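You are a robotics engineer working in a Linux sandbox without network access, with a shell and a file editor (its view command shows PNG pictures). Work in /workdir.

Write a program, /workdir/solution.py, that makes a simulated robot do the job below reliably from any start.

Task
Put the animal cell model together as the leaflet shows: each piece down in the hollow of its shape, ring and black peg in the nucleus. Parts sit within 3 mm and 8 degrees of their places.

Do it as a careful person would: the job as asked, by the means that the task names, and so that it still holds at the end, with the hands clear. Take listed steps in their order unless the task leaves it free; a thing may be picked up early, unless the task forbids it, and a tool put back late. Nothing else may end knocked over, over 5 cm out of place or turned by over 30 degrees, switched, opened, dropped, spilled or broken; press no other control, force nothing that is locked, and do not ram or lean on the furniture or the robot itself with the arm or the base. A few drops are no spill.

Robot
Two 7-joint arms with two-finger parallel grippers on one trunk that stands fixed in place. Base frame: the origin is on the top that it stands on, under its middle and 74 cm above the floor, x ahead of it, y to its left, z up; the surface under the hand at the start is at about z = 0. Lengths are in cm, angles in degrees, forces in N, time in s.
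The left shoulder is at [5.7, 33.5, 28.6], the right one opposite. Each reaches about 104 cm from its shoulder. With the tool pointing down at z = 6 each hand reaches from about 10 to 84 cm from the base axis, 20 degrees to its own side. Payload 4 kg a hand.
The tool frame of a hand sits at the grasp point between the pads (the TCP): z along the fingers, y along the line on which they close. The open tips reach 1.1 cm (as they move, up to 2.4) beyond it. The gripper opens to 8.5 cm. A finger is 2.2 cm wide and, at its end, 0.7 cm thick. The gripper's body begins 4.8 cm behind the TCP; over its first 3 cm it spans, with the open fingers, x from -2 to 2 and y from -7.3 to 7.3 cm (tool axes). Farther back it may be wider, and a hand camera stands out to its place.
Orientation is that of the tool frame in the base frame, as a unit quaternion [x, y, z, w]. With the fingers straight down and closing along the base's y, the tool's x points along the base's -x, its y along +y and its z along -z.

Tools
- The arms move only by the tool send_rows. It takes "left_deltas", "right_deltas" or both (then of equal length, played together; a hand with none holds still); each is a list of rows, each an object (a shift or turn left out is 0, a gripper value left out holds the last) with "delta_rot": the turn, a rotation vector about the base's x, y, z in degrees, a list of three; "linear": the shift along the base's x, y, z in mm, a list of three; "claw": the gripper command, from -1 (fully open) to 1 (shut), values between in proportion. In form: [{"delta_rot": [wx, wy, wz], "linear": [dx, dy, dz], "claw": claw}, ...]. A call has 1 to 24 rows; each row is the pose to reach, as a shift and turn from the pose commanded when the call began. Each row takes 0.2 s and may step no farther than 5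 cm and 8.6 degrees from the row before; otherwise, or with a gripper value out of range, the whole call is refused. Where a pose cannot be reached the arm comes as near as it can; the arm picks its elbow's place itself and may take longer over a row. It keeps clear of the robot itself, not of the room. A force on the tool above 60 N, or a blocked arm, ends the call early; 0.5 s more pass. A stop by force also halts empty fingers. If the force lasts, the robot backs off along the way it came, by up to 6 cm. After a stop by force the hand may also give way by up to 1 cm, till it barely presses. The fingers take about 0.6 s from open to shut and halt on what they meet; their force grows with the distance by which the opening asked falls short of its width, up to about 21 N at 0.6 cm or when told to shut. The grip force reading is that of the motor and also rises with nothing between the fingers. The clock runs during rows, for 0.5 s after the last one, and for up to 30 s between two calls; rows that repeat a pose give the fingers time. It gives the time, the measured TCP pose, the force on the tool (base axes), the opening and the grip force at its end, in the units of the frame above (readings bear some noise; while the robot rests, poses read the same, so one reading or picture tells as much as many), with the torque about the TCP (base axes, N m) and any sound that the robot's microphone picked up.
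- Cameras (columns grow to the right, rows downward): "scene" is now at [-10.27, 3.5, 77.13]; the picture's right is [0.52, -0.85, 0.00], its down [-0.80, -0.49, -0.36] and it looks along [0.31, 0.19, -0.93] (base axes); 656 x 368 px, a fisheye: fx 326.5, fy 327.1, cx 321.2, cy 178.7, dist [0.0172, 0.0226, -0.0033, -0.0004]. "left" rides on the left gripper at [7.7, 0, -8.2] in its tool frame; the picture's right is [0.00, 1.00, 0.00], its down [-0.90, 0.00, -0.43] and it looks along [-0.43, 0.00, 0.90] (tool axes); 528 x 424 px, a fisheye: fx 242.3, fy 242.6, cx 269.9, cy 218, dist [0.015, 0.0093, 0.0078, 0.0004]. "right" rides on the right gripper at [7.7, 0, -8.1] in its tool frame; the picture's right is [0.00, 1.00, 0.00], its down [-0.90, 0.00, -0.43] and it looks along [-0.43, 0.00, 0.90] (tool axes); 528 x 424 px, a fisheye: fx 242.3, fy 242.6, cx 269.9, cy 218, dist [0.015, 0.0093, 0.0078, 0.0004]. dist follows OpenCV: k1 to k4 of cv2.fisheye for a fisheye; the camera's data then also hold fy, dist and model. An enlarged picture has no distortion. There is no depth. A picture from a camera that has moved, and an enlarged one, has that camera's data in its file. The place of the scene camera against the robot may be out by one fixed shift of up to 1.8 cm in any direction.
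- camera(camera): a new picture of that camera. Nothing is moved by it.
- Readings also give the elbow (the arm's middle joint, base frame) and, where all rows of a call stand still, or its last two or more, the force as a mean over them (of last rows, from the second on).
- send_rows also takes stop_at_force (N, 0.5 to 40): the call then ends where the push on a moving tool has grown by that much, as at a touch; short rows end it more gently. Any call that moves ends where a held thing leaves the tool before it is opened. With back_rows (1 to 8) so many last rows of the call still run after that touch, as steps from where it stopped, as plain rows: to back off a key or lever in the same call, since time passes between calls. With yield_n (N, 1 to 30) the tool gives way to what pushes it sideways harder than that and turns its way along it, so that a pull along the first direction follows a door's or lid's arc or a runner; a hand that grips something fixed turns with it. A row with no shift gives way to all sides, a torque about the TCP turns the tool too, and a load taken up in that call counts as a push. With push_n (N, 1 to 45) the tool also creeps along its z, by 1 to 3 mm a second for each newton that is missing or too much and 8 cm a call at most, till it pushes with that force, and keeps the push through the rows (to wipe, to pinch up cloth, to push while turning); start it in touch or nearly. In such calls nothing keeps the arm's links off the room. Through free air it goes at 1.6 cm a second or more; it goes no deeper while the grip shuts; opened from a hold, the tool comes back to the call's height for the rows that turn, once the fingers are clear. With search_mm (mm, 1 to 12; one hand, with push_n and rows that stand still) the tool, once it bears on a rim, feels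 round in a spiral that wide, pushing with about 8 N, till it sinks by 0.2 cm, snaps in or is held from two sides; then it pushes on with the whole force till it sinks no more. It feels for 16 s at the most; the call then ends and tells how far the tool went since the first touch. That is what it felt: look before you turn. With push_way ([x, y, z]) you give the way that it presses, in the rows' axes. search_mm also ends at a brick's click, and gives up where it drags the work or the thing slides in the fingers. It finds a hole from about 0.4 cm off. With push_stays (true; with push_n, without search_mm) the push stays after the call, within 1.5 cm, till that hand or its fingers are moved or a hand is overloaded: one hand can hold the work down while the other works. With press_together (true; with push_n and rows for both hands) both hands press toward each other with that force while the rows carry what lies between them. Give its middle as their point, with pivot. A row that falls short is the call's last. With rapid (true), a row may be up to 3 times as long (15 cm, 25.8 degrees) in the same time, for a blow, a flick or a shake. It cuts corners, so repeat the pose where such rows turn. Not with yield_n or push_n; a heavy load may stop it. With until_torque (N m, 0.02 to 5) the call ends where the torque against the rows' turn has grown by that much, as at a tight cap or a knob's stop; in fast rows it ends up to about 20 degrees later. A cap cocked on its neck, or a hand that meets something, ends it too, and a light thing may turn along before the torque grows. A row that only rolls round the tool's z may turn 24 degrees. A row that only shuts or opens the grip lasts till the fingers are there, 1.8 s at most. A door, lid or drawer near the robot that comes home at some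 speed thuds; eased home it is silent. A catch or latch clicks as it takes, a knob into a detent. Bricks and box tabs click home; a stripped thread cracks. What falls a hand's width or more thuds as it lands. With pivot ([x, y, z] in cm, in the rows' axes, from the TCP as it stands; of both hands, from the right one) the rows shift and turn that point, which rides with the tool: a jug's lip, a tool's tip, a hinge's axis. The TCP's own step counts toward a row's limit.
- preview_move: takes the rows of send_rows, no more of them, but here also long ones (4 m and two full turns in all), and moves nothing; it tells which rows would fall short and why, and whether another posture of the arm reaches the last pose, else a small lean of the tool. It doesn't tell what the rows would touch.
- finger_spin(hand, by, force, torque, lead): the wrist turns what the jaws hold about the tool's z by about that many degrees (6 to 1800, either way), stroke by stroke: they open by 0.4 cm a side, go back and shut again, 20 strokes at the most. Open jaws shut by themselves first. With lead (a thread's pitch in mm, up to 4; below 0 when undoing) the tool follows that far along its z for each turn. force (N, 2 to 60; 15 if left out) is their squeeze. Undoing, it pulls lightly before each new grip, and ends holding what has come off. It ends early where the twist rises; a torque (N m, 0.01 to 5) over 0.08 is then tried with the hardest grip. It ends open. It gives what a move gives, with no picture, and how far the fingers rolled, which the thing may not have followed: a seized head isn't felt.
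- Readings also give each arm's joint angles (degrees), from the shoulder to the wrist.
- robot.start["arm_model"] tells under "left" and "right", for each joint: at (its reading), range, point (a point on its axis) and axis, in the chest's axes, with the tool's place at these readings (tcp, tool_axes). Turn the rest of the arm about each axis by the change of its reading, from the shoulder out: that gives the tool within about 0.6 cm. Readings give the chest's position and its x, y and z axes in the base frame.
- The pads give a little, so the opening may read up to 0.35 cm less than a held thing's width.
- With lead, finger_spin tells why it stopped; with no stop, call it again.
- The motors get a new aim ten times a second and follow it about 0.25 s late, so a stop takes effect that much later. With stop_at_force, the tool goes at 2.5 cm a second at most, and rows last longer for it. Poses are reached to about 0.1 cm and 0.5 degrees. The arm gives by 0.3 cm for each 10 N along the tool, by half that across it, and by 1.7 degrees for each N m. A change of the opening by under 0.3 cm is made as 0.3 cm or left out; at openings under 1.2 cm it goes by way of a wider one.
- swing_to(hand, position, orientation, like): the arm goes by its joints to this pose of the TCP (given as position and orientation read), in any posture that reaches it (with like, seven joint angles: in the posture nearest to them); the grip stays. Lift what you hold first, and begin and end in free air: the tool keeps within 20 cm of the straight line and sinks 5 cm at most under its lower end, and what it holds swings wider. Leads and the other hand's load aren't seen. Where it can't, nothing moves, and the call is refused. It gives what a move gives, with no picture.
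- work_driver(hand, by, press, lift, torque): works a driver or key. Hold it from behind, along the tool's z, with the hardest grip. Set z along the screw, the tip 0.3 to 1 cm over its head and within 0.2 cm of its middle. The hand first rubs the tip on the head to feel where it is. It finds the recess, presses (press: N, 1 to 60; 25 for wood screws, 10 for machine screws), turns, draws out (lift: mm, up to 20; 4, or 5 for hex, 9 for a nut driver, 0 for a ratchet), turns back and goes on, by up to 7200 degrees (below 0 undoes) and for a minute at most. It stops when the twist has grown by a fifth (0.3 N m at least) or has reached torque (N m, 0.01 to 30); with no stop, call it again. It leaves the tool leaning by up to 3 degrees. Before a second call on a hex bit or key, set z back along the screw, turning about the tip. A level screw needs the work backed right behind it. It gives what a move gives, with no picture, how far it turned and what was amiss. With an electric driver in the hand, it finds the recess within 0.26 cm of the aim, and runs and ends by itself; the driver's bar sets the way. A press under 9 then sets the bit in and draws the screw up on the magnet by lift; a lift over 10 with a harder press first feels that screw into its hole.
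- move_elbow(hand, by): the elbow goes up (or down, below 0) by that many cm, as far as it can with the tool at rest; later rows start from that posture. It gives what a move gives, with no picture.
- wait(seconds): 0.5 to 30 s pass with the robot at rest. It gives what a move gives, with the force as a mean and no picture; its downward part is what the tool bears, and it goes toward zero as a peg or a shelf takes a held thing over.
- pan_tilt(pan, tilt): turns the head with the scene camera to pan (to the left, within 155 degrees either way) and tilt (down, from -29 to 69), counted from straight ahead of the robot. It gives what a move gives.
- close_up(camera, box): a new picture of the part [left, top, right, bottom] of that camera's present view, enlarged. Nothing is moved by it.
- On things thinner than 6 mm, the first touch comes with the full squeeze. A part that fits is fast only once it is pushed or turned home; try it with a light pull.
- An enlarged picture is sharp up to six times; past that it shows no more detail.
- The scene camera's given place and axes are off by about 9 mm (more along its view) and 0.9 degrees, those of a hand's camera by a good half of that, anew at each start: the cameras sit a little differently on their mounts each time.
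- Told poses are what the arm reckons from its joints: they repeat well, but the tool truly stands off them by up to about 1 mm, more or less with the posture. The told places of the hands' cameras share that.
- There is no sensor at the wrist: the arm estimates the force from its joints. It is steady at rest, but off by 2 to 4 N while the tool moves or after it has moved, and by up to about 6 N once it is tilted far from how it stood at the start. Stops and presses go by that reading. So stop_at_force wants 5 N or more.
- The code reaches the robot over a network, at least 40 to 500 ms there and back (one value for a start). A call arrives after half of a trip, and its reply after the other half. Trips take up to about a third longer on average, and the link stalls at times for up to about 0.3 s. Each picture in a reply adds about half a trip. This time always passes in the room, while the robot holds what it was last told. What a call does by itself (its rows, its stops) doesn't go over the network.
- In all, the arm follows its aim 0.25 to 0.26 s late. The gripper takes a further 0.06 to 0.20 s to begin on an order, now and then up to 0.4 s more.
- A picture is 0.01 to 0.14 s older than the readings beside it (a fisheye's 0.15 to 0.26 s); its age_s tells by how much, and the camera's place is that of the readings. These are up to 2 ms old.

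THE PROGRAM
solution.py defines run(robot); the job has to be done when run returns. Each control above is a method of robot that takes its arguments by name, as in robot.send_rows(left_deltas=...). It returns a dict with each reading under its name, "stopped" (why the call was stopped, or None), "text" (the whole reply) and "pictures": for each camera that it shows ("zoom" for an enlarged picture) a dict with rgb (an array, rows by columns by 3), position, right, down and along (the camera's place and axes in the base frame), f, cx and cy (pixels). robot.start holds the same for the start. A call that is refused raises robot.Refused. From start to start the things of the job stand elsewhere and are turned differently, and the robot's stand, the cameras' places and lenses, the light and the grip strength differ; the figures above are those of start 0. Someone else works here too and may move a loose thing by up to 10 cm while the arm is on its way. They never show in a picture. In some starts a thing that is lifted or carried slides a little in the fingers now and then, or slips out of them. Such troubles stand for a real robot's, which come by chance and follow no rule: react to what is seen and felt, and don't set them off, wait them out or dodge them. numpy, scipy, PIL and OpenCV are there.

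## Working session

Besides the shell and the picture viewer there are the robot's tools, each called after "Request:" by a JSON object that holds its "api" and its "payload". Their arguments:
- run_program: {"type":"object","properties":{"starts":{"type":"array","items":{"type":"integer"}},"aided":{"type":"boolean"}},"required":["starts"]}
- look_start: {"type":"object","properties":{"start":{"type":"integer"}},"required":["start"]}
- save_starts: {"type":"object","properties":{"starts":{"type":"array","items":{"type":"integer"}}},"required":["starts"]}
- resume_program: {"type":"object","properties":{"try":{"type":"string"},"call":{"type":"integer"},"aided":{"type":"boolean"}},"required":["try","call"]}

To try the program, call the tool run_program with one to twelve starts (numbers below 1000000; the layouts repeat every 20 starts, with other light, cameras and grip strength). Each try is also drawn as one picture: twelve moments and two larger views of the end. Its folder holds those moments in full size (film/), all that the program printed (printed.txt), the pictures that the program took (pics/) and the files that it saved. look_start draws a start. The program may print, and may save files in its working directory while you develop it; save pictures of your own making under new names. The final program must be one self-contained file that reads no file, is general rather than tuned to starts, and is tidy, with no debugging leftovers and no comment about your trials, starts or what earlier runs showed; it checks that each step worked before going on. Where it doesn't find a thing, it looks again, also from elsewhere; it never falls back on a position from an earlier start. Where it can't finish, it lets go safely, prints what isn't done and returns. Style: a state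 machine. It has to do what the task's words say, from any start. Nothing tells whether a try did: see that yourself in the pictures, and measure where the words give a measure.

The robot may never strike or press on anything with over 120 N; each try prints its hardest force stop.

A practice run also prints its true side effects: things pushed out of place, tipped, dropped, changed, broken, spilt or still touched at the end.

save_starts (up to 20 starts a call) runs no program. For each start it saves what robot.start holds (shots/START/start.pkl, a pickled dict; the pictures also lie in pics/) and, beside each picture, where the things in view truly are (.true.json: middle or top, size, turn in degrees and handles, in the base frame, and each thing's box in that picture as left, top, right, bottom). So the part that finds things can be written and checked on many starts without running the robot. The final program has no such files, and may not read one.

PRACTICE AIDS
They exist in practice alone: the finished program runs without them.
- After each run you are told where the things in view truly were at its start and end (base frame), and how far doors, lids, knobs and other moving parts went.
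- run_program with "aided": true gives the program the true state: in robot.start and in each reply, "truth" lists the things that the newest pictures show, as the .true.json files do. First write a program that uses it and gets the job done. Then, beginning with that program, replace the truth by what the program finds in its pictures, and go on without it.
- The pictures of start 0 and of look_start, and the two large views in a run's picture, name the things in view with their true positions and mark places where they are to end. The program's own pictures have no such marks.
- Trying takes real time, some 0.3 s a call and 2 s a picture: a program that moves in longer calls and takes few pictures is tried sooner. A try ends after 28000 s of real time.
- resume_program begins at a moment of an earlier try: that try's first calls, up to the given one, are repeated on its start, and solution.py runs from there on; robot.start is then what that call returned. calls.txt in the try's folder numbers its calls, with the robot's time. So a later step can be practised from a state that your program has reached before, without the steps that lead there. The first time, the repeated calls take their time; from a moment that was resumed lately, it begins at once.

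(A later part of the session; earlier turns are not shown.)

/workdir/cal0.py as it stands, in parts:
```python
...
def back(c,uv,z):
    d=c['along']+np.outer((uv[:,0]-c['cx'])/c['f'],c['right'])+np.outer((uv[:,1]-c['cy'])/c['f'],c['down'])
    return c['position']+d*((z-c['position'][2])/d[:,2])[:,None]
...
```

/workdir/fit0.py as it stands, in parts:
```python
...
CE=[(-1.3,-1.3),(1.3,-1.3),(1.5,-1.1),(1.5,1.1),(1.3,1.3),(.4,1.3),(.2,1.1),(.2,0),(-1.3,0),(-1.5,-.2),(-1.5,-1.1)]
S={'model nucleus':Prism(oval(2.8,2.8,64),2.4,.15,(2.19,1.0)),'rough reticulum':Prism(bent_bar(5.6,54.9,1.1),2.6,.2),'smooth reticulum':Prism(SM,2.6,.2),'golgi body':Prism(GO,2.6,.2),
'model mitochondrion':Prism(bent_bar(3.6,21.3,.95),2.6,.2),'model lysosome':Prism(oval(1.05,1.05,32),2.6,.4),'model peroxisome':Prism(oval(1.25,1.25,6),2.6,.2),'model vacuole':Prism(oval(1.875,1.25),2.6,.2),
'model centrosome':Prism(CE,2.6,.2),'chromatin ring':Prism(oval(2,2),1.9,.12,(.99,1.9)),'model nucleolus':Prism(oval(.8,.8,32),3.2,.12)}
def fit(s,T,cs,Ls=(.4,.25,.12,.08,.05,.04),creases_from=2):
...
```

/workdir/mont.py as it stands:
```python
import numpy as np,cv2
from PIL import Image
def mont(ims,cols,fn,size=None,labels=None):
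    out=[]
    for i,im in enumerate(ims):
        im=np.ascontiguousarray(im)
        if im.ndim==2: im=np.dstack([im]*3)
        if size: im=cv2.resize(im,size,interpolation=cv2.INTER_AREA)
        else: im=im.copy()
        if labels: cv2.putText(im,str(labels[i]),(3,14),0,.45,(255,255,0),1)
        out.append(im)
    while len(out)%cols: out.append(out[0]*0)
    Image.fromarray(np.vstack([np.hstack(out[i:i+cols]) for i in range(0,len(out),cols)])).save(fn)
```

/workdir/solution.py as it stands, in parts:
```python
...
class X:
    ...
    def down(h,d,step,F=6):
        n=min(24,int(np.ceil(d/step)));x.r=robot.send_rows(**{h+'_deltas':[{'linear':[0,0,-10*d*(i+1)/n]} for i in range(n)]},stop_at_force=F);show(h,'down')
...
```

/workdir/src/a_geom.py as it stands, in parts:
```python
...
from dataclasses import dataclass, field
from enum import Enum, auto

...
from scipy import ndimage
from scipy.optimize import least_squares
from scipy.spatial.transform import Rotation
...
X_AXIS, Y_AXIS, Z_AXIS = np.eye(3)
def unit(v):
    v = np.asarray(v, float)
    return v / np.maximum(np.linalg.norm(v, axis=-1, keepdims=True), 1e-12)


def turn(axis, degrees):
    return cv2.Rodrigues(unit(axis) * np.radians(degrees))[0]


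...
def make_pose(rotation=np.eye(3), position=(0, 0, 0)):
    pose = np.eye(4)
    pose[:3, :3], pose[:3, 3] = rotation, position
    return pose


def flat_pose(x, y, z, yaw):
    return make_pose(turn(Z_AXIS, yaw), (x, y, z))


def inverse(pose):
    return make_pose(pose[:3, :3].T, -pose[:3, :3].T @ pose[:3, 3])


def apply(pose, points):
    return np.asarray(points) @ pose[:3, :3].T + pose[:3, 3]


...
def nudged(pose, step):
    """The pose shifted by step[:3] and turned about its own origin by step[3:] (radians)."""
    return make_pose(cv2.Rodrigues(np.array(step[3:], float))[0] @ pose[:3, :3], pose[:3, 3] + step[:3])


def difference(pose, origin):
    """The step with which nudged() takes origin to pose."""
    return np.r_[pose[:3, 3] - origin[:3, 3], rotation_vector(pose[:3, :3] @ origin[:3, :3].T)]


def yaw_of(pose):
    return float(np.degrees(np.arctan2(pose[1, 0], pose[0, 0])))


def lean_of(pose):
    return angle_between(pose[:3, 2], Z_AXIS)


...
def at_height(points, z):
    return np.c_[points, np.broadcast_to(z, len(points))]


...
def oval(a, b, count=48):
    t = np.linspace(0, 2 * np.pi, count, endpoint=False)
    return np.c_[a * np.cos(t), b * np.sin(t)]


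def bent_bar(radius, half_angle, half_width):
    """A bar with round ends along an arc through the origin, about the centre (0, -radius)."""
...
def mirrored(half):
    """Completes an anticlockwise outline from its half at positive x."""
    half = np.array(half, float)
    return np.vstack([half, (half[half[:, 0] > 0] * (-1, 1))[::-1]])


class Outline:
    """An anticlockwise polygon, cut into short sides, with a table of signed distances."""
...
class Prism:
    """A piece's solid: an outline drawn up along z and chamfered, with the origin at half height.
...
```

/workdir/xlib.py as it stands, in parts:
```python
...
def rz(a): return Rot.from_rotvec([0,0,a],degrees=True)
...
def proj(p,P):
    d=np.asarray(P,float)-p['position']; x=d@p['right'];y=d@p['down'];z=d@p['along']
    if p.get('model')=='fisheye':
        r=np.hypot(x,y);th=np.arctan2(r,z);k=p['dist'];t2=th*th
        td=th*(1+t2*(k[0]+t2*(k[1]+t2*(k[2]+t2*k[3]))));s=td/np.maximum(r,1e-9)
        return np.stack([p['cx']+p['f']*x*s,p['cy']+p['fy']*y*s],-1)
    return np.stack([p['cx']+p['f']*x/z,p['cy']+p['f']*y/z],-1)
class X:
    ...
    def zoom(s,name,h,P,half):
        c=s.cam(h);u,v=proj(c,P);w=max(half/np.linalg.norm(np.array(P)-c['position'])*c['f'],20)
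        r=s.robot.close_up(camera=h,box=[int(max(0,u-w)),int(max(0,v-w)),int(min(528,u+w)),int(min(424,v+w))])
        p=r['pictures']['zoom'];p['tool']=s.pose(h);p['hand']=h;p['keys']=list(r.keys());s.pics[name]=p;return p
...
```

```bash
cd /workdir; python3 - <<'E'
import glob
from mont import *
fs=sorted(glob.glob('runs/005_start1/pics/*zoom.png'))
mont([np.array(Image.open(f).convert('RGB')) for f in fs[:12]],4,'v/a.png',(380,380),[f[-12:] for f in fs])
E
```

```text
(no output)
```

View /workdir/v/a.png

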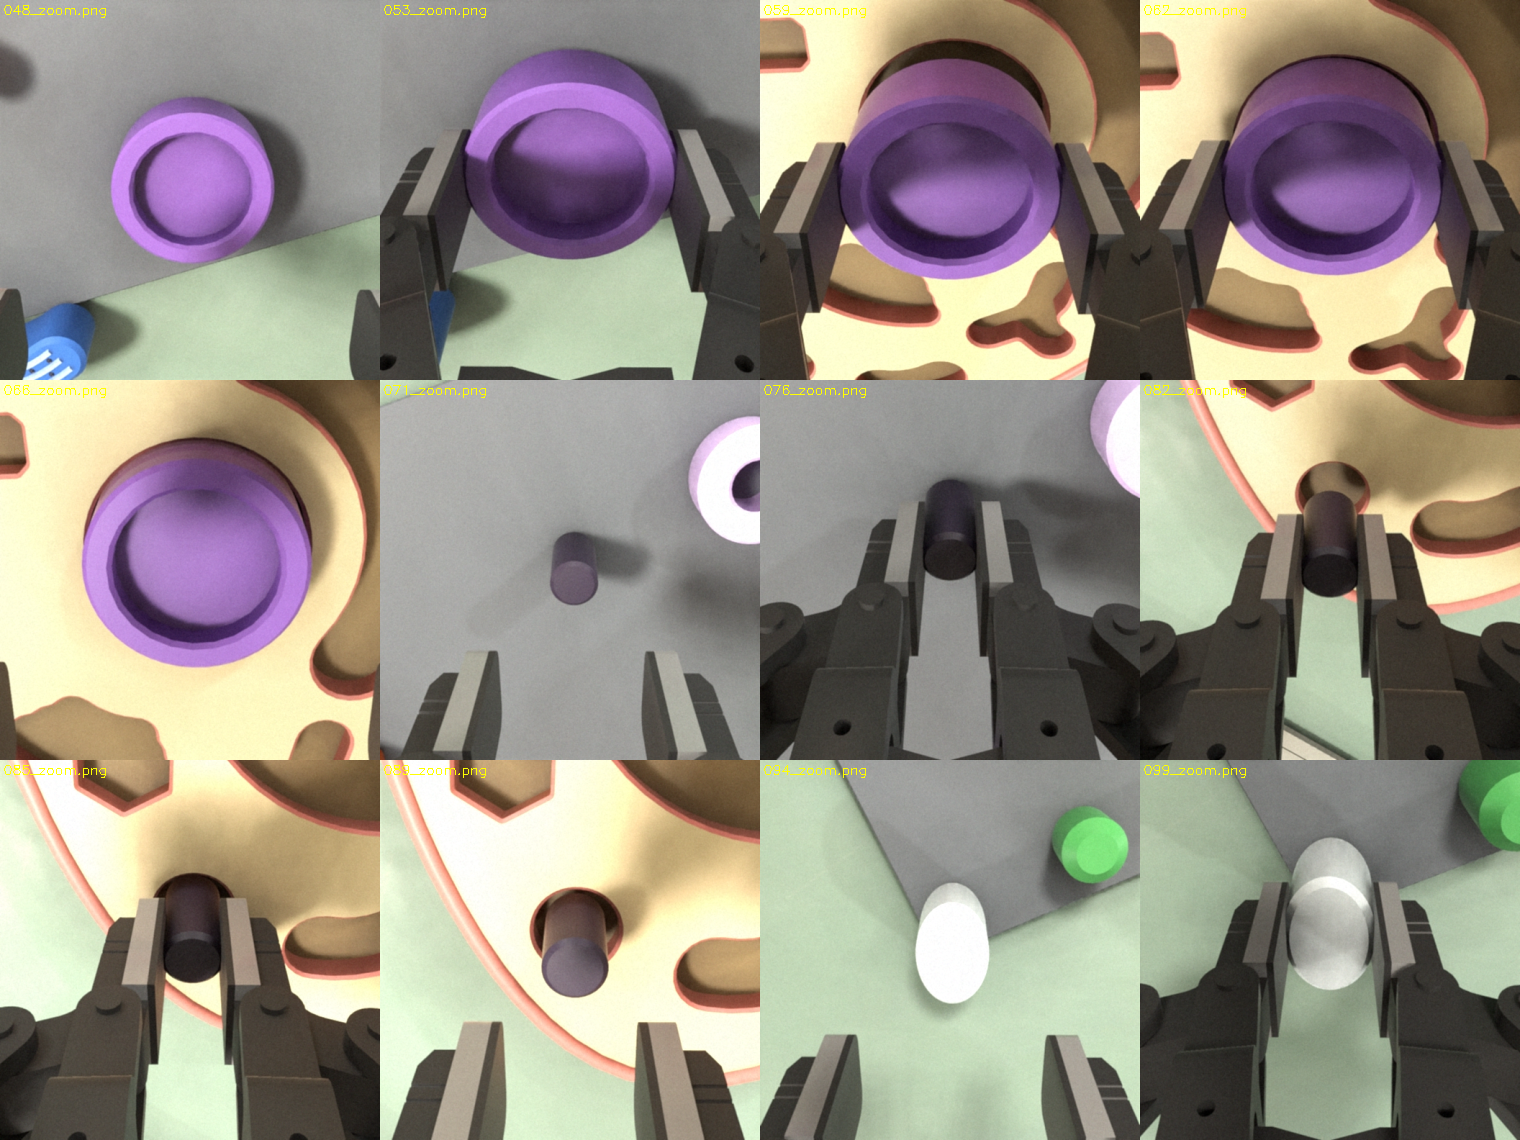

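```bash
cd /workdir; cat > geo3.py <<'E'
import pickle,numpy as np,cv2
from xlib import *
from scipy import ndimage as ni
H,C,Z=pickle.load(open('geo1.pkl','rb'));B=np.array([28.7,7.5]);Ry=rz(27).as_matrix()[:2,:2]
th=np.radians(np.arange(0,360,2));r0=1/np.sqrt((np.cos(th)/14.5)**2+(np.sin(th)/10.3)**2);s=np.arange(-1.6,1.6,.01)
I=[];O=[]
for k,c in C.items():
    if k[:4] not in('body','tile'):continue
    # align picture on hollow centroids is within 0.03; use as is, removing the arm offset
    off=np.array([.0,.0])
    pts=(r0[:,None]+s)[...,None]*np.c_[np.cos(th),np.sin(th)][:,None]
    if 'right' in k: continue
    pts=pts+[.06,-.005]
    uv=proj(c,np.dstack([pts@Ry.T+B,pts[...,0]*0+Z['left']])).astype(np.float32)
    v=cv2.remap(c['rgb'].astype(np.float32),uv[...,0],uv[...,1],cv2.INTER_LINEAR);v=ni.gaussian_filter1d(v,2,axis=1)
    red=(v[...,0]-v[...,1])/(v[...,0]+20);ri=np.full(len(th),np.nan);ro=ri.copy()
    for i in range(len(th)):
        m=red[i]>.25
        if not m.any() or v[i].max(1).min()<45:continue
        j=len(s)-1-np.argmax(m[::-1]);a=j
        while a>0 and m[a]:a-=1
        if not 30<j-a<70 or a<35:continue
        lev=.82*v[i,a-30:a-15,1].mean();b=a-15+np.argmax(v[i,a-15:,1]<lev);ri[i]=r0[i]+s[b];ro[i]=r0[i]+s[j]
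    I.append(ri);O.append(ro)
ri=np.nanmedian(I,0);ro=np.nanmedian(O,0);print(np.isnan(ri).sum(),np.nanmedian(np.nanstd(I,0)),np.nanmedian(ro-ri))
ok=~np.isnan(ri)
for K in (5,6,7,8):
    A=np.c_[np.cos(np.outer(th,np.arange(K+1))),np.sin(np.outer(th,np.arange(1,K+1)))];x=np.linalg.lstsq(A[ok],ri[ok])[0];e=(A@x-ri)[ok];print(K,e.std().round(3),abs(e).max().round(3))
A=np.c_[np.cos(np.outer(th,np.arange(13))),np.sin(np.outer(th,np.arange(1,13)))];x=np.linalg.lstsq(A[ok],ri[ok])[0];f=A@x;print(abs(f-ri)[ok].max());print(f[::5].round(2).tolist())
from scipy.interpolate import CubicSpline
print(abs(CubicSpline(np.r_[th[::5],2*np.pi],np.r_[f[::5],f[0]],bc_type='periodic')(th)-ri)[ok].max())
E
python3 geo3.py 2>&1 | grep -v Warn
```

```text
0 0.016275282801730854 0.4800000000000004
5 0.08 0.167
6 0.078 0.153
7 0.028 0.055
8 0.027 0.055
0.01775559595728815
[14.33, 13.68, 12.68, 11.83, 11.24, 10.82, 10.53, 10.33, 10.21, 10.2, 10.31, 10.58, 11.04, 11.7, 12.52, 13.38, 14.03, 14.36, 14.55, 14.74, 14.66, 14.04, 13.07, 12.09, 11.31, 10.76, 10.45, 10.33, 10.38, 10.57, 10.88, 11.3, 11.86, 12.58, 13.45, 14.2]
0.01982318142142958
```

```bash
cd /workdir/src; sed -i 's/^from scipy.optimize import least_squares/from scipy.interpolate import CubicSpline\nfrom scipy.optimize import least_squares/' a_geom.py
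cat > b_model.py <<'E'


# ---------------------------------------------------------------------------------------------
# The kit: its pieces, and the body with their hollows
# ---------------------------------------------------------------------------------------------

@dataclass(eq=False)
class Kind:
    """One sort of piece.

    symmetry: in how many turns about its axis it fits its hollow (0: in any).
    grips: where to pinch it, as (x, y, direction of closing in degrees); none for round pieces.
    hollows: (x, y, turn in degrees) in the body's frame. host: the kind whose bore takes it instead.
    """
    name: str
    solid: Prism
    symmetry: int
    hollows: tuple = ()
    grips: tuple = ()
    host: "Kind" = None
    marked: bool = False
    reversible: bool = False

    @property
    def count(self):
        return len(self.hollows) or 1


SMOOTH_OUTLINE = [
    (2.35, -1.38), (2.32, -1.1), (2.21, -0.9), (1.72, -0.27), (1.65, -0.06), (1.7, 0.14), (2.23, 0.93),
    (2.33, 1.18), (2.34, 1.42), (2.22, 1.73), (2.0, 1.93), (1.71, 2.02), (1.46, 2.0), (1.26, 1.9),
    (1.08, 1.73), (0.7, 1.19), (0.46, 1.0), (0.2, 0.93), (-0.5, 1.1), (-1.65, 1.09), (-1.98, 1.0),
    (-2.24, 0.78), (-2.35, 0.4), (-2.26, 0.04), (-2.03, -0.2), (-1.7, -0.31), (-0.59, -0.32),
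    (0.01, -0.53), (0.22, -0.69), (1.12, -1.77), (1.38, -1.96), (1.71, -2.02), (2.0, -1.94), (2.24, -1.7)]
GOLGI_OUTLINE = mirrored([
    (0, -1.47), (0.4, -1.5), (0.97, -1.62), (1.2, -1.57), (1.35, -1.46), (1.55, -1.13), (1.82, -0.89),
    (2.02, -0.58), (2.3, -0.34), (2.52, -0.01), (2.79, 0.24), (2.89, 0.5), (2.83, 0.76), (2.68, 0.92),
    (2.07, 1.24), (1.55, 1.41), (0.92, 1.55), (0.35, 1.62)])
CENTROSOME_OUTLINE = [(-1.3, -1.3), (1.3, -1.3), (1.5, -1.1), (1.5, 1.1), (1.3, 1.3), (0.4, 1.3), (0.2, 1.1),
                      (0.2, 0), (-1.3, 0), (-1.5, -0.2), (-1.5, -1.1)]

NUCLEUS = Kind("nucleus", Prism(oval(2.8, 2.8, 64), 2.4, 0.15, bore=(2.19, 1.0)), 0, ((-1.712, 0.569, 0),))
RING = Kind("chromatin ring", Prism(oval(2, 2), 1.9, 0.12, bore=(0.99, 1.9)), 0, host=NUCLEUS, reversible=True)
PEG = Kind("black peg", Prism(oval(0.8, 0.8, 32), 3.2, 0.12), 0, host=RING, reversible=True)
ROUGH = Kind("rough reticulum", Prism(bent_bar(5.6, 54.9, 1.1), 2.6, 0.2), 1, ((-4.543, 5.398, 30.38),),
             grips=((0, 0, 90), (1.45, -0.19, 75), (-1.45, -0.19, 105)), marked=True)
SMOOTH = Kind("smooth reticulum", Prism(SMOOTH_OUTLINE, 2.6, 0.2), 1, ((5.195, 5.296, 0),),
              grips=((-1.6, 0.39, 90), (1.64, 0, 90), (0, 0.2, 171)), marked=True)
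GOLGI = Kind("golgi body", Prism(GOLGI_OUTLINE, 2.6, 0.2), 1, ((5.519, -0.975, -99.7),),
             grips=((0, 0, 90), (0, 0.5, 0)), marked=True)
CENTROSOME = Kind("centrosome", Prism(CENTROSOME_OUTLINE, 2.6, 0.2), 1, ((-3.889, -5.803, 15.3),),
                  grips=((0, -0.5, 0), (0.7, 0, 90)), marked=True)
MITOCHONDRION = Kind("mitochondrion", Prism(bent_bar(3.6, 21.3, 0.95), 2.6, 0.2), 1,
                     ((10.762, 1.686, -64.9), (1.547, -7.713, 185.3), (-11.809, -1.51, 100.3)),
                     grips=((0, 0, 90), (0, -0.25, 0)), marked=True)
LYSOSOME = Kind("lysosome", Prism(oval(1.05, 1.05, 32), 2.6, 0.4), 0, ((10.735, -3.558, 0), (-9.85, 5.128, 0)))
VACUOLE = Kind("vacuole", Prism(oval(1.875, 1.25), 2.6, 0.2), 2, ((-8.69, -5.781, -34.7),),
               grips=((0, 0, 90), (0, 0, 0)))
PEROXISOME = Kind("peroxisome", Prism(oval(1.25, 1.25, 6), 2.6, 0.2), 6, ((6.943, -6.287, 10.3),),
                  grips=((0, 0, 30), (0, 0, 90), (0, 0, 150)), marked=True)
LEAFLET_ORDER = (NUCLEUS, RING, PEG, ROUGH, SMOOTH, GOLGI, CENTROSOME, MITOCHONDRION, LYSOSOME,
                 VACUOLE, PEROXISOME)

BOARD_TOP = 0.6


class Body:
    """The oval cell body. Its frame has its origin on the table under its middle."""
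    TOP, FLOOR = 3.3, 2.4
    LIP, PLAY, RIM = 0.19, 0.11, 0.48
    RADII = [14.33, 13.68, 12.68, 11.83, 11.24, 10.82, 10.53, 10.33, 10.21, 10.2, 10.31, 10.58, 11.04, 11.7,
             12.52, 13.38, 14.03, 14.36, 14.55, 14.74, 14.66, 14.04, 13.07, 12.09, 11.31, 10.76, 10.45, 10.33,
             10.38, 10.57, 10.88, 11.3, 11.86, 12.58, 13.45, 14.2]

    def __init__(self):
        radius = CubicSpline(np.linspace(0, 2 * np.pi, 37), self.RADII + self.RADII[:1], bc_type="periodic")
        t = np.linspace(0, 2 * np.pi, 160, endpoint=False)
        self.plate = Outline(radius(t)[:, None] * oval(1, 1, len(t)), side=1.0)
        points, outward = [self.plate.middles], [self.plate.normals]
        cell = self.plate.CELL
        grid = np.dstack(np.meshgrid(*(np.arange(n) for n in self.plate.table.shape[::-1])))
        self.hollow_table = np.full(self.plate.table.shape, 1.0, np.float32)
        for kind in LEAFLET_ORDER:
            outline = kind.solid.outline
            for x, y, yaw in kind.hollows:
                rotation = turn(Z_AXIS, yaw)[:2, :2]
                lip = outline.middles + self.LIP * outline.normals
                keep = np.flatnonzero(outline.distance(lip) > self.LIP - 0.03)[::2]
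                points.append(lip[keep] @ rotation.T + (x, y))
                outward.append(-outline.normals[keep] @ rotation.T)
                low, high = ((f(points[-1], 0) - self.plate.origin) / cell for f in (np.min, np.max))
                part = np.s_[max(int(low[1]) - 25, 0):int(high[1]) + 25, max(int(low[0]) - 25, 0):int(high[0]) + 25]
                local = (grid[part] * cell + self.plate.origin - (x, y)) @ rotation
                self.hollow_table[part] = np.minimum(self.hollow_table[part], outline.distance(local))
        self.edge_points = at_height(np.vstack(points), self.TOP)
        self.edge_outward = at_height(np.vstack(outward), 0)

    def from_hollows(self, points):
        """The signed distance from the outlines of the pieces in their places, up to about 0.5 cm."""
        cells = ((points[..., :2] - self.plate.origin) / self.plate.CELL + 0.5).astype(int)
        cells = np.clip(cells, 0, np.array(self.hollow_table.shape[::-1]) - 1)
        return self.hollow_table[cells[..., 1], cells[..., 0]]

    def distance(self, points):
        z = points[..., 2]
        block = np.maximum(self.plate.distance(points) - self.RIM, z - self.TOP)
        return np.maximum(block, np.minimum(self.PLAY - self.from_hollows(points), z - self.FLOOR))


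BODY = Body()


class Leaflet:
    """The leaflet on its stand. Its frame: origin at the middle of its front edge, x toward its back."""
    WIDTH, HEIGHT, RUN = 42.0, 26.5, 13.4

    @classmethod
    def distance(cls, points):
        x, y, z = np.moveaxis(points, -1, 0)
        front = (cls.RUN * z - cls.HEIGHT * x) / np.hypot(cls.RUN, cls.HEIGHT)
        return np.maximum.reduce([front, np.abs(y) - cls.WIDTH / 2, z - cls.HEIGHT, x - 20, -x])


class Gripper:
    """The hand as boxes in its tool frame, for an opening in cm."""
    FULL = 8.5
    PAD_HALF_WIDTH, PAD_LENGTH = 1.1, 3.75

    @staticmethod
    def reach(opening):
        """How far the finger tips stand beyond the tool's origin."""
        return float(np.sqrt(5.75 ** 2 - (opening / 2 - 0.56) ** 2) - 3.32)

    @classmethod
    def finger_boxes(cls, opening):
        tip, y = cls.reach(opening), opening / 2
        boxes = np.array([
            [(-1.1, y, tip - 3.75), (1.1, y + 0.75, tip)],
            [(-0.8, y, tip - 3.75), (0.8, y + 1.35, tip - 1.0)],
            [(-1.4, y, tip - 5.8), (1.4, y + 2.0, tip - 3.3)],
            [(-1.4, y, tip - 5.8), (1.4, y + 3.1, tip - 4.2)],
            [(-2.0, 0.5, -9.5), (2.0, max(6.8, y + 3.1), tip - 5.2)]])
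        other = np.sort(boxes * (1, -1, 1), axis=1)
        return np.vstack([boxes, other])

    PALM_BOXES = np.array([
        [(-3.8, -4.3, -14.0), (3.8, 4.3, -6.2)],
        [(-4.7, -4.7, -32.0), (4.7, 4.7, -14.0)],
        [(3.0, -2.6, -12.5), (10.6, 2.6, -7.0)],
        [(3.0, -4.8, -19.5), (8.5, 4.8, -14.0)]])

    @staticmethod
    def box_points(low, high, spacing):
        axes = [np.linspace(a, b, int(np.ceil((b - a) / spacing)) + 1) for a, b in zip(low, high)]
        points = np.stack(np.meshgrid(*axes), -1).reshape(-1, 3)
        return points[(np.isclose(points, low) | np.isclose(points, high)).any(1)]

    @classmethod
    @lru_cache(maxsize=None)
    def points(cls, opening):
        """Points on the hand's surface, and how much room each wants beyond that of the pads."""
        spacing, room = [0.45, 0.7, 1.2, 1.2, 2.0] * 2 + [3.0] * 4, [0, 0, 0.1, 0.1, 0.3] * 2 + [0.5] * 4
        boxes = np.vstack([cls.finger_boxes(opening), cls.PALM_BOXES])
        parts = [cls.box_points(*box, step) for box, step in zip(boxes, spacing)]
        return np.vstack(parts), np.repeat(room, [len(part) for part in parts])

    @classmethod
    def hides(cls, eye, points, opening, margin=0.1):
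        """Whether the hand stands between an eye and these points, all in the tool frame."""
        boxes = np.vstack([cls.finger_boxes(opening), cls.PALM_BOXES[:1]])
        ray = (points - eye)[:, None, :] + 1e-9
        a, b = (boxes[:, 0] - margin - eye) / ray, (boxes[:, 1] + margin - eye) / ray
        enter, leave = np.minimum(a, b).max(2), np.maximum(a, b).min(2)
        return ((enter < leave) & (enter < 1) & (leave > 0)).any(1)
E
sed -i 's/^from enum import Enum, auto/from enum import Enum, auto\nfrom functools import cached_property, lru_cache/' a_geom.py
cat > c_view.py <<'E'


# ---------------------------------------------------------------------------------------------
# Pictures
# ---------------------------------------------------------------------------------------------

def camera_pose(picture):
    axes = np.array([picture["right"], picture["down"], picture["along"]], float).T
    return make_pose(Rotation.from_matrix(axes).as_matrix(), picture["position"])


def ramp(value, low, high):
    """0 at low, 1 at high, linear between."""
    return np.clip((value - low) / (high - low), 0, 1)


def sample(image, pixels, interpolation=cv2.INTER_LINEAR):
    pixels = np.asarray(pixels, np.float32)
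    flat = pixels.reshape(-1, 2)
    padded = np.resize(flat, (-(-len(flat) // 256), 256, 2))
    values = cv2.remap(image, padded, None, interpolation, borderMode=cv2.BORDER_REPLICATE)
    return values.reshape(-1, *image.shape[2:])[:len(flat)].reshape(pixels.shape[:-1] + image.shape[2:])


class View:
    """An enlarged picture from a hand's camera, with the camera's and the hand's pose."""

    def __init__(self, picture, correction, tool, opening):
        self.rgb = np.asarray(picture["rgb"])
        self.focal, self.centre = picture["f"], np.array([picture["cx"], picture["cy"]])
        self.size = np.array(self.rgb.shape[1::-1])
        self.told = camera_pose(picture)
        self.pose = self.told @ correction
        self.tool, self.opening = tool, opening
        self.maps = {}

    @property
    def eye(self):
        return self.pose[:3, 3]

    def project(self, points):
        local = (points - self.eye) @ self.pose[:3, :3]
        return local[..., :2] / np.maximum(local[..., 2:], 0.1) * self.focal + self.centre

    def rays(self, pixels):
        flat = (np.asarray(pixels, float) - self.centre) / self.focal
        return unit(np.concatenate([flat, np.ones_like(flat[..., :1])], -1) @ self.pose[:3, :3].T)

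    def on_level(self, pixels, z):
        rays = self.rays(pixels)
        return self.eye + rays * (z - self.eye[2]) / np.minimum(rays[..., 2:], -0.01)

    def scale(self, point):
        """Pixels per cm at this point."""
        return self.focal / max((point - self.eye) @ self.pose[:3, 2], 1.0)

    def shows(self, points, border=3, margin=0.1):
        """Which points lie in the picture and are not behind the hand."""
        pixels = self.project(points)
        inside = ((pixels > border) & (pixels < self.size - 1 - border)).all(-1)
        to_tool = inverse(self.tool)
        inside[inside] = ~Gripper.hides(apply(to_tool, self.eye), apply(to_tool, points[inside]),
                                        self.opening, margin)
        return inside

    @cached_property
    def smooth(self):
        return cv2.GaussianBlur(self.rgb.astype(np.float32), (0, 0), 1.0)

    @cached_property
    def open_area(self):
        """The pixels that the hand leaves free."""
        area = np.ones(self.size[::-1], np.uint8)
        for low, high in np.vstack([Gripper.finger_boxes(self.opening), Gripper.PALM_BOXES[:1]]):
            corners = apply(self.tool, Gripper.box_points(low - 0.15, high + 0.15, 2.0))
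            corners = corners[(corners - self.eye) @ self.pose[:3, 2] > 1]
            if len(corners) > 2:
                cv2.fillConvexPoly(area, cv2.convexHull(self.project(corners).astype(np.int32)), 0)
        return area > 0

    @cached_property
    def cream(self):
        """The pixels that have the colour of the body's top."""
        r, g, b = np.moveaxis(self.smooth + 4, -1, 0)
        tinted = (g > 0.77 * r) & (g < 1.02 * r) & (b > 0.5 * g) & (b < 0.94 * g) & (g > 60)
        window = int(np.clip(3 * self.scale(self.on_level(self.size / 2, Body.TOP)), 9, 201)) | 1
        brightest = cv2.dilate(np.where(tinted, g, 0), np.ones((window, window), np.uint8))
        return tinted & (g > 0.66 * brightest)


def hidden(view, points, solids, reach=6.0):
    """Which points are behind one of the solids, given as (solid, pose)."""
    rays = points[:, None] + unit(view.eye - points)[:, None] * np.arange(0.15, reach, 0.3)[:, None]
    result = np.zeros(len(points), bool)
    for solid, pose in solids:
        near = np.linalg.norm(points - pose[:3, 3], axis=1) < reach + getattr(solid, "radius", 20)
        if near.any():
            result[near] |= solid.distance(apply(inverse(pose), rays[near])).min(1) < -0.02
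    return result


def image_motion(view, points, normals, about):
    """How far points move along normals in the picture (px) for a step of nudged() about a centre."""
    local = (points - view.eye) @ view.pose[:3, :3]
    gradient = np.c_[normals, -(normals * local[:, :2]).sum(1) / local[:, 2]] * view.focal / local[:, 2:]
    gradient = gradient @ view.pose[:3, :3].T
    return np.c_[gradient, np.cross(points - about, gradient)]


def profiles(image, pixels, normals, reach, width=2):
    """Samples along the normals from -reach to reach px, each a mean along the edge."""
    steps, across = np.arange(-reach, reach + 1), np.arange(-width, width + 1) * 1.5
    tangents = normals[:, ::-1] * (-1, 1)
    places = (pixels[:, None, None] + normals[:, None, None] * steps[:, None, None]
              + tangents[:, None, None] * across[:, None])
    return sample(image, places).mean(2)


# ---------------------------------------------------------------------------------------------
# Finding the body, and calibrating a hand's camera on it
# ---------------------------------------------------------------------------------------------

def search_body(view, cell=0.4):
    """The body's rough pose, by matching its top with the cream in the picture."""
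    low, count = np.array([-14.0, -50.0]), (220, 260)
    grid = np.dstack(np.meshgrid(*(np.arange(n) for n in count))) * cell + low
    pixels = view.project(np.dstack([grid, np.full(grid.shape[:2], Body.TOP)]))
    evidence = np.where(view.open_area, np.where(view.cream, 1, -1), 0).astype(np.float32)
    evidence = cv2.remap(cv2.blur(evidence, (3, 3)), pixels.astype(np.float32), None, cv2.INTER_LINEAR)
    half = int(17.5 / cell)
    patch = np.dstack(np.meshgrid(*[np.arange(-half, half + 1) * cell] * 2))
    best = (-np.inf, None)
    for yaw in range(0, 360, 3):
        local = patch @ turn(Z_AXIS, yaw)[:2, :2]
        edge = BODY.plate.distance(local)
        template = np.where(edge < 0, np.where(BODY.from_hollows(local) < Body.LIP, -1.5, 1), -1.0 * (edge < 2))
        scores = cv2.matchTemplate(evidence, template.astype(np.float32), cv2.TM_CCORR)
        _, score, _, corner = cv2.minMaxLoc(scores)
        if score > best[0]:
            best = (score, flat_pose(*((np.array(corner) + half) * cell + low), 0, yaw))
    return best[1]


def body_edges(view, pose, reach, solids=()):
    """Where the cream top ends, near the edges expected at this pose.

    Returns the model's points, the normals in the picture, the pixels found, and how many were sought.
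    """
    points = apply(pose, BODY.edge_points)
    outward = BODY.edge_outward @ pose[:3, :3].T
    index = np.flatnonzero(view.shows(points - 0.2 * outward, 6, 0.25) & view.shows(points, 6, 0.25))
    index = index[~hidden(view, points[index] - 0.2 * outward[index], solids)]
    index = index[~hidden(view, points[index] + 0.05 * outward[index], solids)]
    if not len(index):
        return np.zeros((0, 3)), np.zeros((0, 2)), np.zeros((0, 2)), 0
    points, outward = points[index], outward[index]
    pixels = view.project(points)
    along = unit(view.project(points + 0.01 * np.cross(Z_AXIS, outward)) - pixels)
    normals = along[:, ::-1] * (1, -1)
    normals *= np.sign((normals * (view.project(points + 0.01 * outward) - pixels)).sum(1))[:, None]
    scale = view.scale(points.mean(0))
    lead = max(4, int(0.1 * scale))
    span = int(reach * scale) + 2 + lead
    green = profiles(view.smooth[..., 1], pixels, normals, span, 1)
    cream = profiles(view.cream.astype(np.float32), pixels, normals, span, 1)
    ratio = green[:, lead:] / (green[:, :-lead] + 1)
    crossing = (ratio[:, 1:] < 0.82) & (ratio[:, :-1] >= 0.82) & (cream[:, 1:-lead] > 0.6)
    offsets = np.arange(crossing.shape[1]) + lead - span
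    k = np.where(crossing, np.abs(offsets), np.inf).argmin(1)
    i = np.arange(len(k))
    offset = offsets[k] + (ratio[i, k] - 0.82) / (ratio[i, k] - ratio[i, k + 1] + 1e-9)
    found = crossing[i, k]
    return BODY.edge_points[index][found], normals[found], (pixels + normals * offset[:, None])[found], len(index)


def robust_step(motion, offsets, spread, stiffness, pull=0.0, weights=1.0):
    """The step that best explains the offsets, with outliers beyond the spread weighed down."""
    step = np.zeros(motion.shape[1])
    for _ in range(6):
        weight = weights / (1 + ((offsets - motion @ step) / spread) ** 2) ** 2
        step = np.linalg.solve((motion.T * weight) @ motion + np.diag(stiffness),
                               (motion.T * weight) @ offsets + stiffness * pull)
        spread = spread * 0.9
    return step


def refine_body(views, pose, solids=(), reaches=(0.6, 0.4, 0.2, 0.1), free=(0, 1, 5)):
    """The body's pose from its edges, the share of them that fit, and their number."""
    free = list(free)
    for reach in reaches:
        motion, offsets, sought = [np.zeros((0, len(free)))], [np.zeros(0)], 0
        for view in views:
            model, normals, pixels, count = body_edges(view, pose, reach, solids)
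            points = apply(pose, model)
            scale = view.scale(points.mean(0)) if len(points) else 1.0
            motion.append(image_motion(view, points, normals, pose[:3, 3])[:, free] / scale)
            offsets.append(((pixels - view.project(points)) * normals).sum(1) / scale)
            sought += count
        motion, offsets = np.vstack(motion), np.concatenate(offsets)
        step = np.zeros(6)
        step[free] = robust_step(motion, offsets, reach, np.array([0.02] * 3 + [2.0] * 3)[free])
        pose = nudged(pose, step)
    fitting = int((np.abs(offsets - motion @ step[free]) < 0.06).sum())
    return pose, fitting / max(sought, 1), fitting


def calibrate(sightings):
    """The correction of a camera's told pose, the body's pose, and the error left (cm).

    A sighting is a view and the body's pose in all six freedoms as that view alone shows it.
    """
    found = [body_edges(view, pose, 0.1)[:3] for view, pose in sightings]
    first = sightings[0][1]

    def unpack(x):
        return nudged(np.eye(4), x[:6]), flat_pose(*x[6:])

    def errors(x):
        correction, body = unpack(x)
        parts = [x[:3] * 0.03, x[3:6] * 2, [x[8] * 6]]
        for (view, _), (model, normals, pixels) in zip(sightings, found):
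            local = apply(inverse(view.told @ correction) @ body, model)
            miss = local[:, :2] / local[:, 2:] * view.focal + view.centre - pixels
            parts.append((miss * normals).sum(1) * local[:, 2] / view.focal)
        return np.concatenate(parts)

    rough = least_squares(errors, np.r_[np.zeros(6), first[:2, 3], 0, yaw_of(first)], x_scale="jac")
    fine = least_squares(errors, rough.x, loss="soft_l1", f_scale=0.03, x_scale="jac")
    return *unpack(fine.x), float(np.median(np.abs(fine.fun)))
E
cat > /workdir/dev.py <<'E'
import glob,os
def source(extra=''):
    return ''.join(open(f).read() for f in sorted(glob.glob('/workdir/src/[a-z]_*.py')))+extra
def load():
    import sys,types
    open('/tmp/core.py','w').write(source());sys.path.insert(0,'/tmp')
    import core;return core
E
cat > /workdir/t_body.py <<'E'
import dev,time;t=time.time();c=dev.load();print('import',time.time()-t);from core import *
import pickle;from mont import *
P=pickle.load(open('runs/004_start1/explore.pkl','rb'))
for h in('left','right'):
    S=[]
    for k in (0,1,2,5,6):
        p=P[f'body_{h}_{k}'];v=View(p,np.eye(4),make_pose(p['tool'][1],p['tool'][0]),8.5);t=time.time()
        T=search_body(v);t1=time.time();T2,q,n=refine_body([v],T,free=range(6),reaches=(.7,.5,.3,.15,.1));print(h,k,T[:2,3],yaw_of(T),T2[:3,3].round(2),round(yaw_of(T2),2),round(lean_of(T2),2),round(q,2),n,round(t1-t,2),round(time.time()-t1,2));S.append((v,T2))
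    t=time.time();F,B,e=calibrate(S);print(difference(F,np.eye(4)).round(4),B[:3,3].round(2),yaw_of(B),e,time.time()-t)
    for k in P:
        if k.startswith('tile_'+h+'_7'):
            p=P[k];v=View(p,F,make_pose(p['tool'][1],p['tool'][0]),8.5);T,q,n=refine_body([v],B);print(k,difference(T,B)[[0,1,5]].round(3),round(q,2),n)
E
cd /workdir; python3 t_body.py
```

```text
import 1.0376789569854736
left 0 [28.4  7.6] 26.999999999999993 [28.2   7.57 -1.22] 26.72 0.64 0.92 514 0.28 0.04
left 1 [28.4  7.6] 26.999999999999993 [28.74  7.56 -1.28] 26.85 0.5 0.88 481 0.2 0.03
left 2 [28.8  8. ] 26.999999999999993 [28.74  7.95 -1.22] 26.71 0.46 0.9 468 0.22 0.03
left 5 [28.4  7.6] 26.999999999999993 [28.69  7.54 -1.3 ] 26.86 0.43 0.91 499 0.19 0.03
left 6 [28.4  7.2] 26.999999999999993 [28.42  7.32 -1.26] 26.76 0.43 0.9 489 0.21 0.03
[ 0.1436  0.5938 -1.1511  0.0038 -0.0077 -0.0052] [28.67  7.45 -0.05] 27.019995455671296 0.01892249299505972 0.06573605537414551
tile_left_7_0 [0.025 0.041 0.001] 0.99 132
tile_left_7_1 [0.028 0.057 0.001] 0.87 129
tile_left_7_2 [0.035 0.061 0.   ] 1.0 63
tile_left_7_3 [ 0.027  0.065 -0.001] 0.95 77
tile_left_7_4 [0.036 0.052 0.001] 1.0 118
tile_left_7_5 [ 0.024  0.058 -0.   ] 0.98 168
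right 0 [28.8  7.6] 26.999999999999993 [28.62  7.44  0.33] 27.25 0.6 0.91 506 0.21 0.04
right 1 [28.8  7.2] 26.999999999999993 [28.72  7.29  0.25] 27.19 0.58 0.95 506 0.21 0.03
right 2 [28.8  7.2] 26.999999999999993 [28.83  7.41  0.35] 27.23 0.41 0.93 477 0.24 0.04
right 5 [28.8  7.6] 26.999999999999993 [28.46  7.46  0.26] 27.23 0.2 0.93 498 0.2 0.03
right 6 [28.4  7.6] 26.999999999999993 [28.54  7.62  0.34] 27.28 0.37 0.88 459 0.21 0.04
[ 0.0385  0.2759  0.3498  0.0052  0.0021 -0.0103] [ 2.874e+01  7.540e+00 -1.000e-02] 27.8541531885262 0.018958838206201117 0.059140920639038086
tile_right_7_0 [ 0.004  0.023 -0.001] 0.95 125
tile_right_7_1 [-0.002  0.022  0.001] 0.86 122
tile_right_7_2 [ 0.001  0.033 -0.003] 1.0 100
tile_right_7_3 [ 0.002  0.028 -0.001] 0.93 95
tile_right_7_4 [ 0.007  0.023 -0.001] 1.0 121
tile_right_7_5 [-0.     0.03  -0.001] 0.96 156
```

```bash
cd /workdir; python3 - <<'E'
s=open('src/c_view.py').read()
old=s[s.index("    offsets = np.arange(crossing.shape[1]) + lead - span"):s.index("def robust_step")]
new='''    k = np.where(crossing, np.abs(np.arange(crossing.shape[1]) + lead - span), np.inf).argmin(1)
    found = crossing[np.arange(len(k)), k]
    columns = np.arange(green.shape[1]) - (k + lead)[:, None]
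    offset = peak_of(-np.gradient(green, axis=1), (columns >= 0) & (columns <= 3)) - span
    return BODY.edge_points[index][found], normals[found], (pixels + normals * offset[:, None])[found], len(index)


'''
s=s.replace(old,new)
s=s.replace('''# ---------------------------------------------------------------------------------------------
# Finding the body''','''def peak_of(values, allowed=True):
    """For each row, the column of its highest allowed value, to a fraction."""
    k = np.clip(np.where(allowed, values, -np.inf).argmax(1), 1, values.shape[1] - 2)
    before, at, after = (values[np.arange(len(k)), k + d] for d in (-1, 0, 1))
    return k + np.clip(0.5 * (after - before) / np.maximum(2 * at - before - after, 1e-9), -0.5, 0.5)


# ---------------------------------------------------------------------------------------------
# Finding the body''')
s=s.replace("parts = [x[:3] * 0.03, x[3:6] * 2, [x[8] * 6]]","parts = [x[:3] * 0.2, x[3:6] * 15, [x[8] * 3]]")
s=s.replace("""    rough = least_squares(errors, np.r_[np.zeros(6), first[:2, 3], 0, yaw_of(first)], x_scale="jac")
    fine = least_squares(errors, rough.x, loss="soft_l1", f_scale=0.03, x_scale="jac")
    return *unpack(fine.x), float(np.median(np.abs(fine.fun)))""","""    fit = least_squares(errors, np.r_[np.zeros(6), first[:2, 3], 0, yaw_of(first)], x_scale="jac")
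    return *unpack(fit.x), float(np.median(np.abs(fit.fun)))""")
open('src/c_view.py','w').write(s)
E
cat >> t_body.py <<'E'
    for grp in('body_','tile_'):
      a=[];b=[]
      for k in P:
        if k.startswith(grp+h):
            p=P[k];v=View(p,F,make_pose(p['tool'][1],p['tool'][0]),8.5);T,q,n=refine_body([v],B)
            m,nn,px,_=body_edges(v,T,.1);w=apply(inverse(T),v.on_level(px,T[2,3]+3.3));rim=abs(BODY.plate.distance(m))<.1
            a+=list(BODY.plate.distance(w[rim]));b+=list(BODY.from_hollows(w[~rim]))
      print(grp,np.mean(a).round(3),np.std(a).round(3),np.mean(b).round(3),np.std(b).round(3))
E
python3 t_body.py | grep -v "^left\|^right"
```

```text
import 0.6955087184906006
[ 0.1827  0.6872 -1.1715  0.0068 -0.0092 -0.0031] [28.67  7.45 -0.07] 26.90774274466161 0.04450026988368716 0.052689313888549805
tile_left_7_0 [0.019 0.031 0.002] 1.0 135
tile_left_7_1 [0.032 0.07  0.002] 1.0 149
tile_left_7_2 [0.067 0.057 0.002] 1.0 59
tile_left_7_3 [ 0.049  0.087 -0.002] 0.95 78
tile_left_7_4 [0.061 0.053 0.001] 0.97 112
tile_left_7_5 [ 0.039  0.077 -0.002] 0.98 168
body_ 0.022 0.044 0.138 0.035
tile_ 0.017 0.042 0.18 0.017
[ 0.0345  0.3499  0.34    0.0077  0.0021 -0.0052] [28.74  7.54 -0.03] 27.578936107072614 0.03689001429889051 0.05240201950073242
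tile_right_7_0 [-0.     0.007  0.   ] 0.96 127
tile_right_7_1 [-0.001  0.029  0.003] 0.99 141
tile_right_7_2 [ 0.028  0.023 -0.002] 1.0 94
tile_right_7_3 [ 0.022  0.035 -0.001] 0.91 92
tile_right_7_4 [ 0.023  0.014 -0.001] 1.0 120
tile_right_7_5 [ 0.008  0.038 -0.002] 0.95 155
body_ 0.019 0.047 0.143 0.033
tile_ 0.017 0.042 0.183 0.016
```

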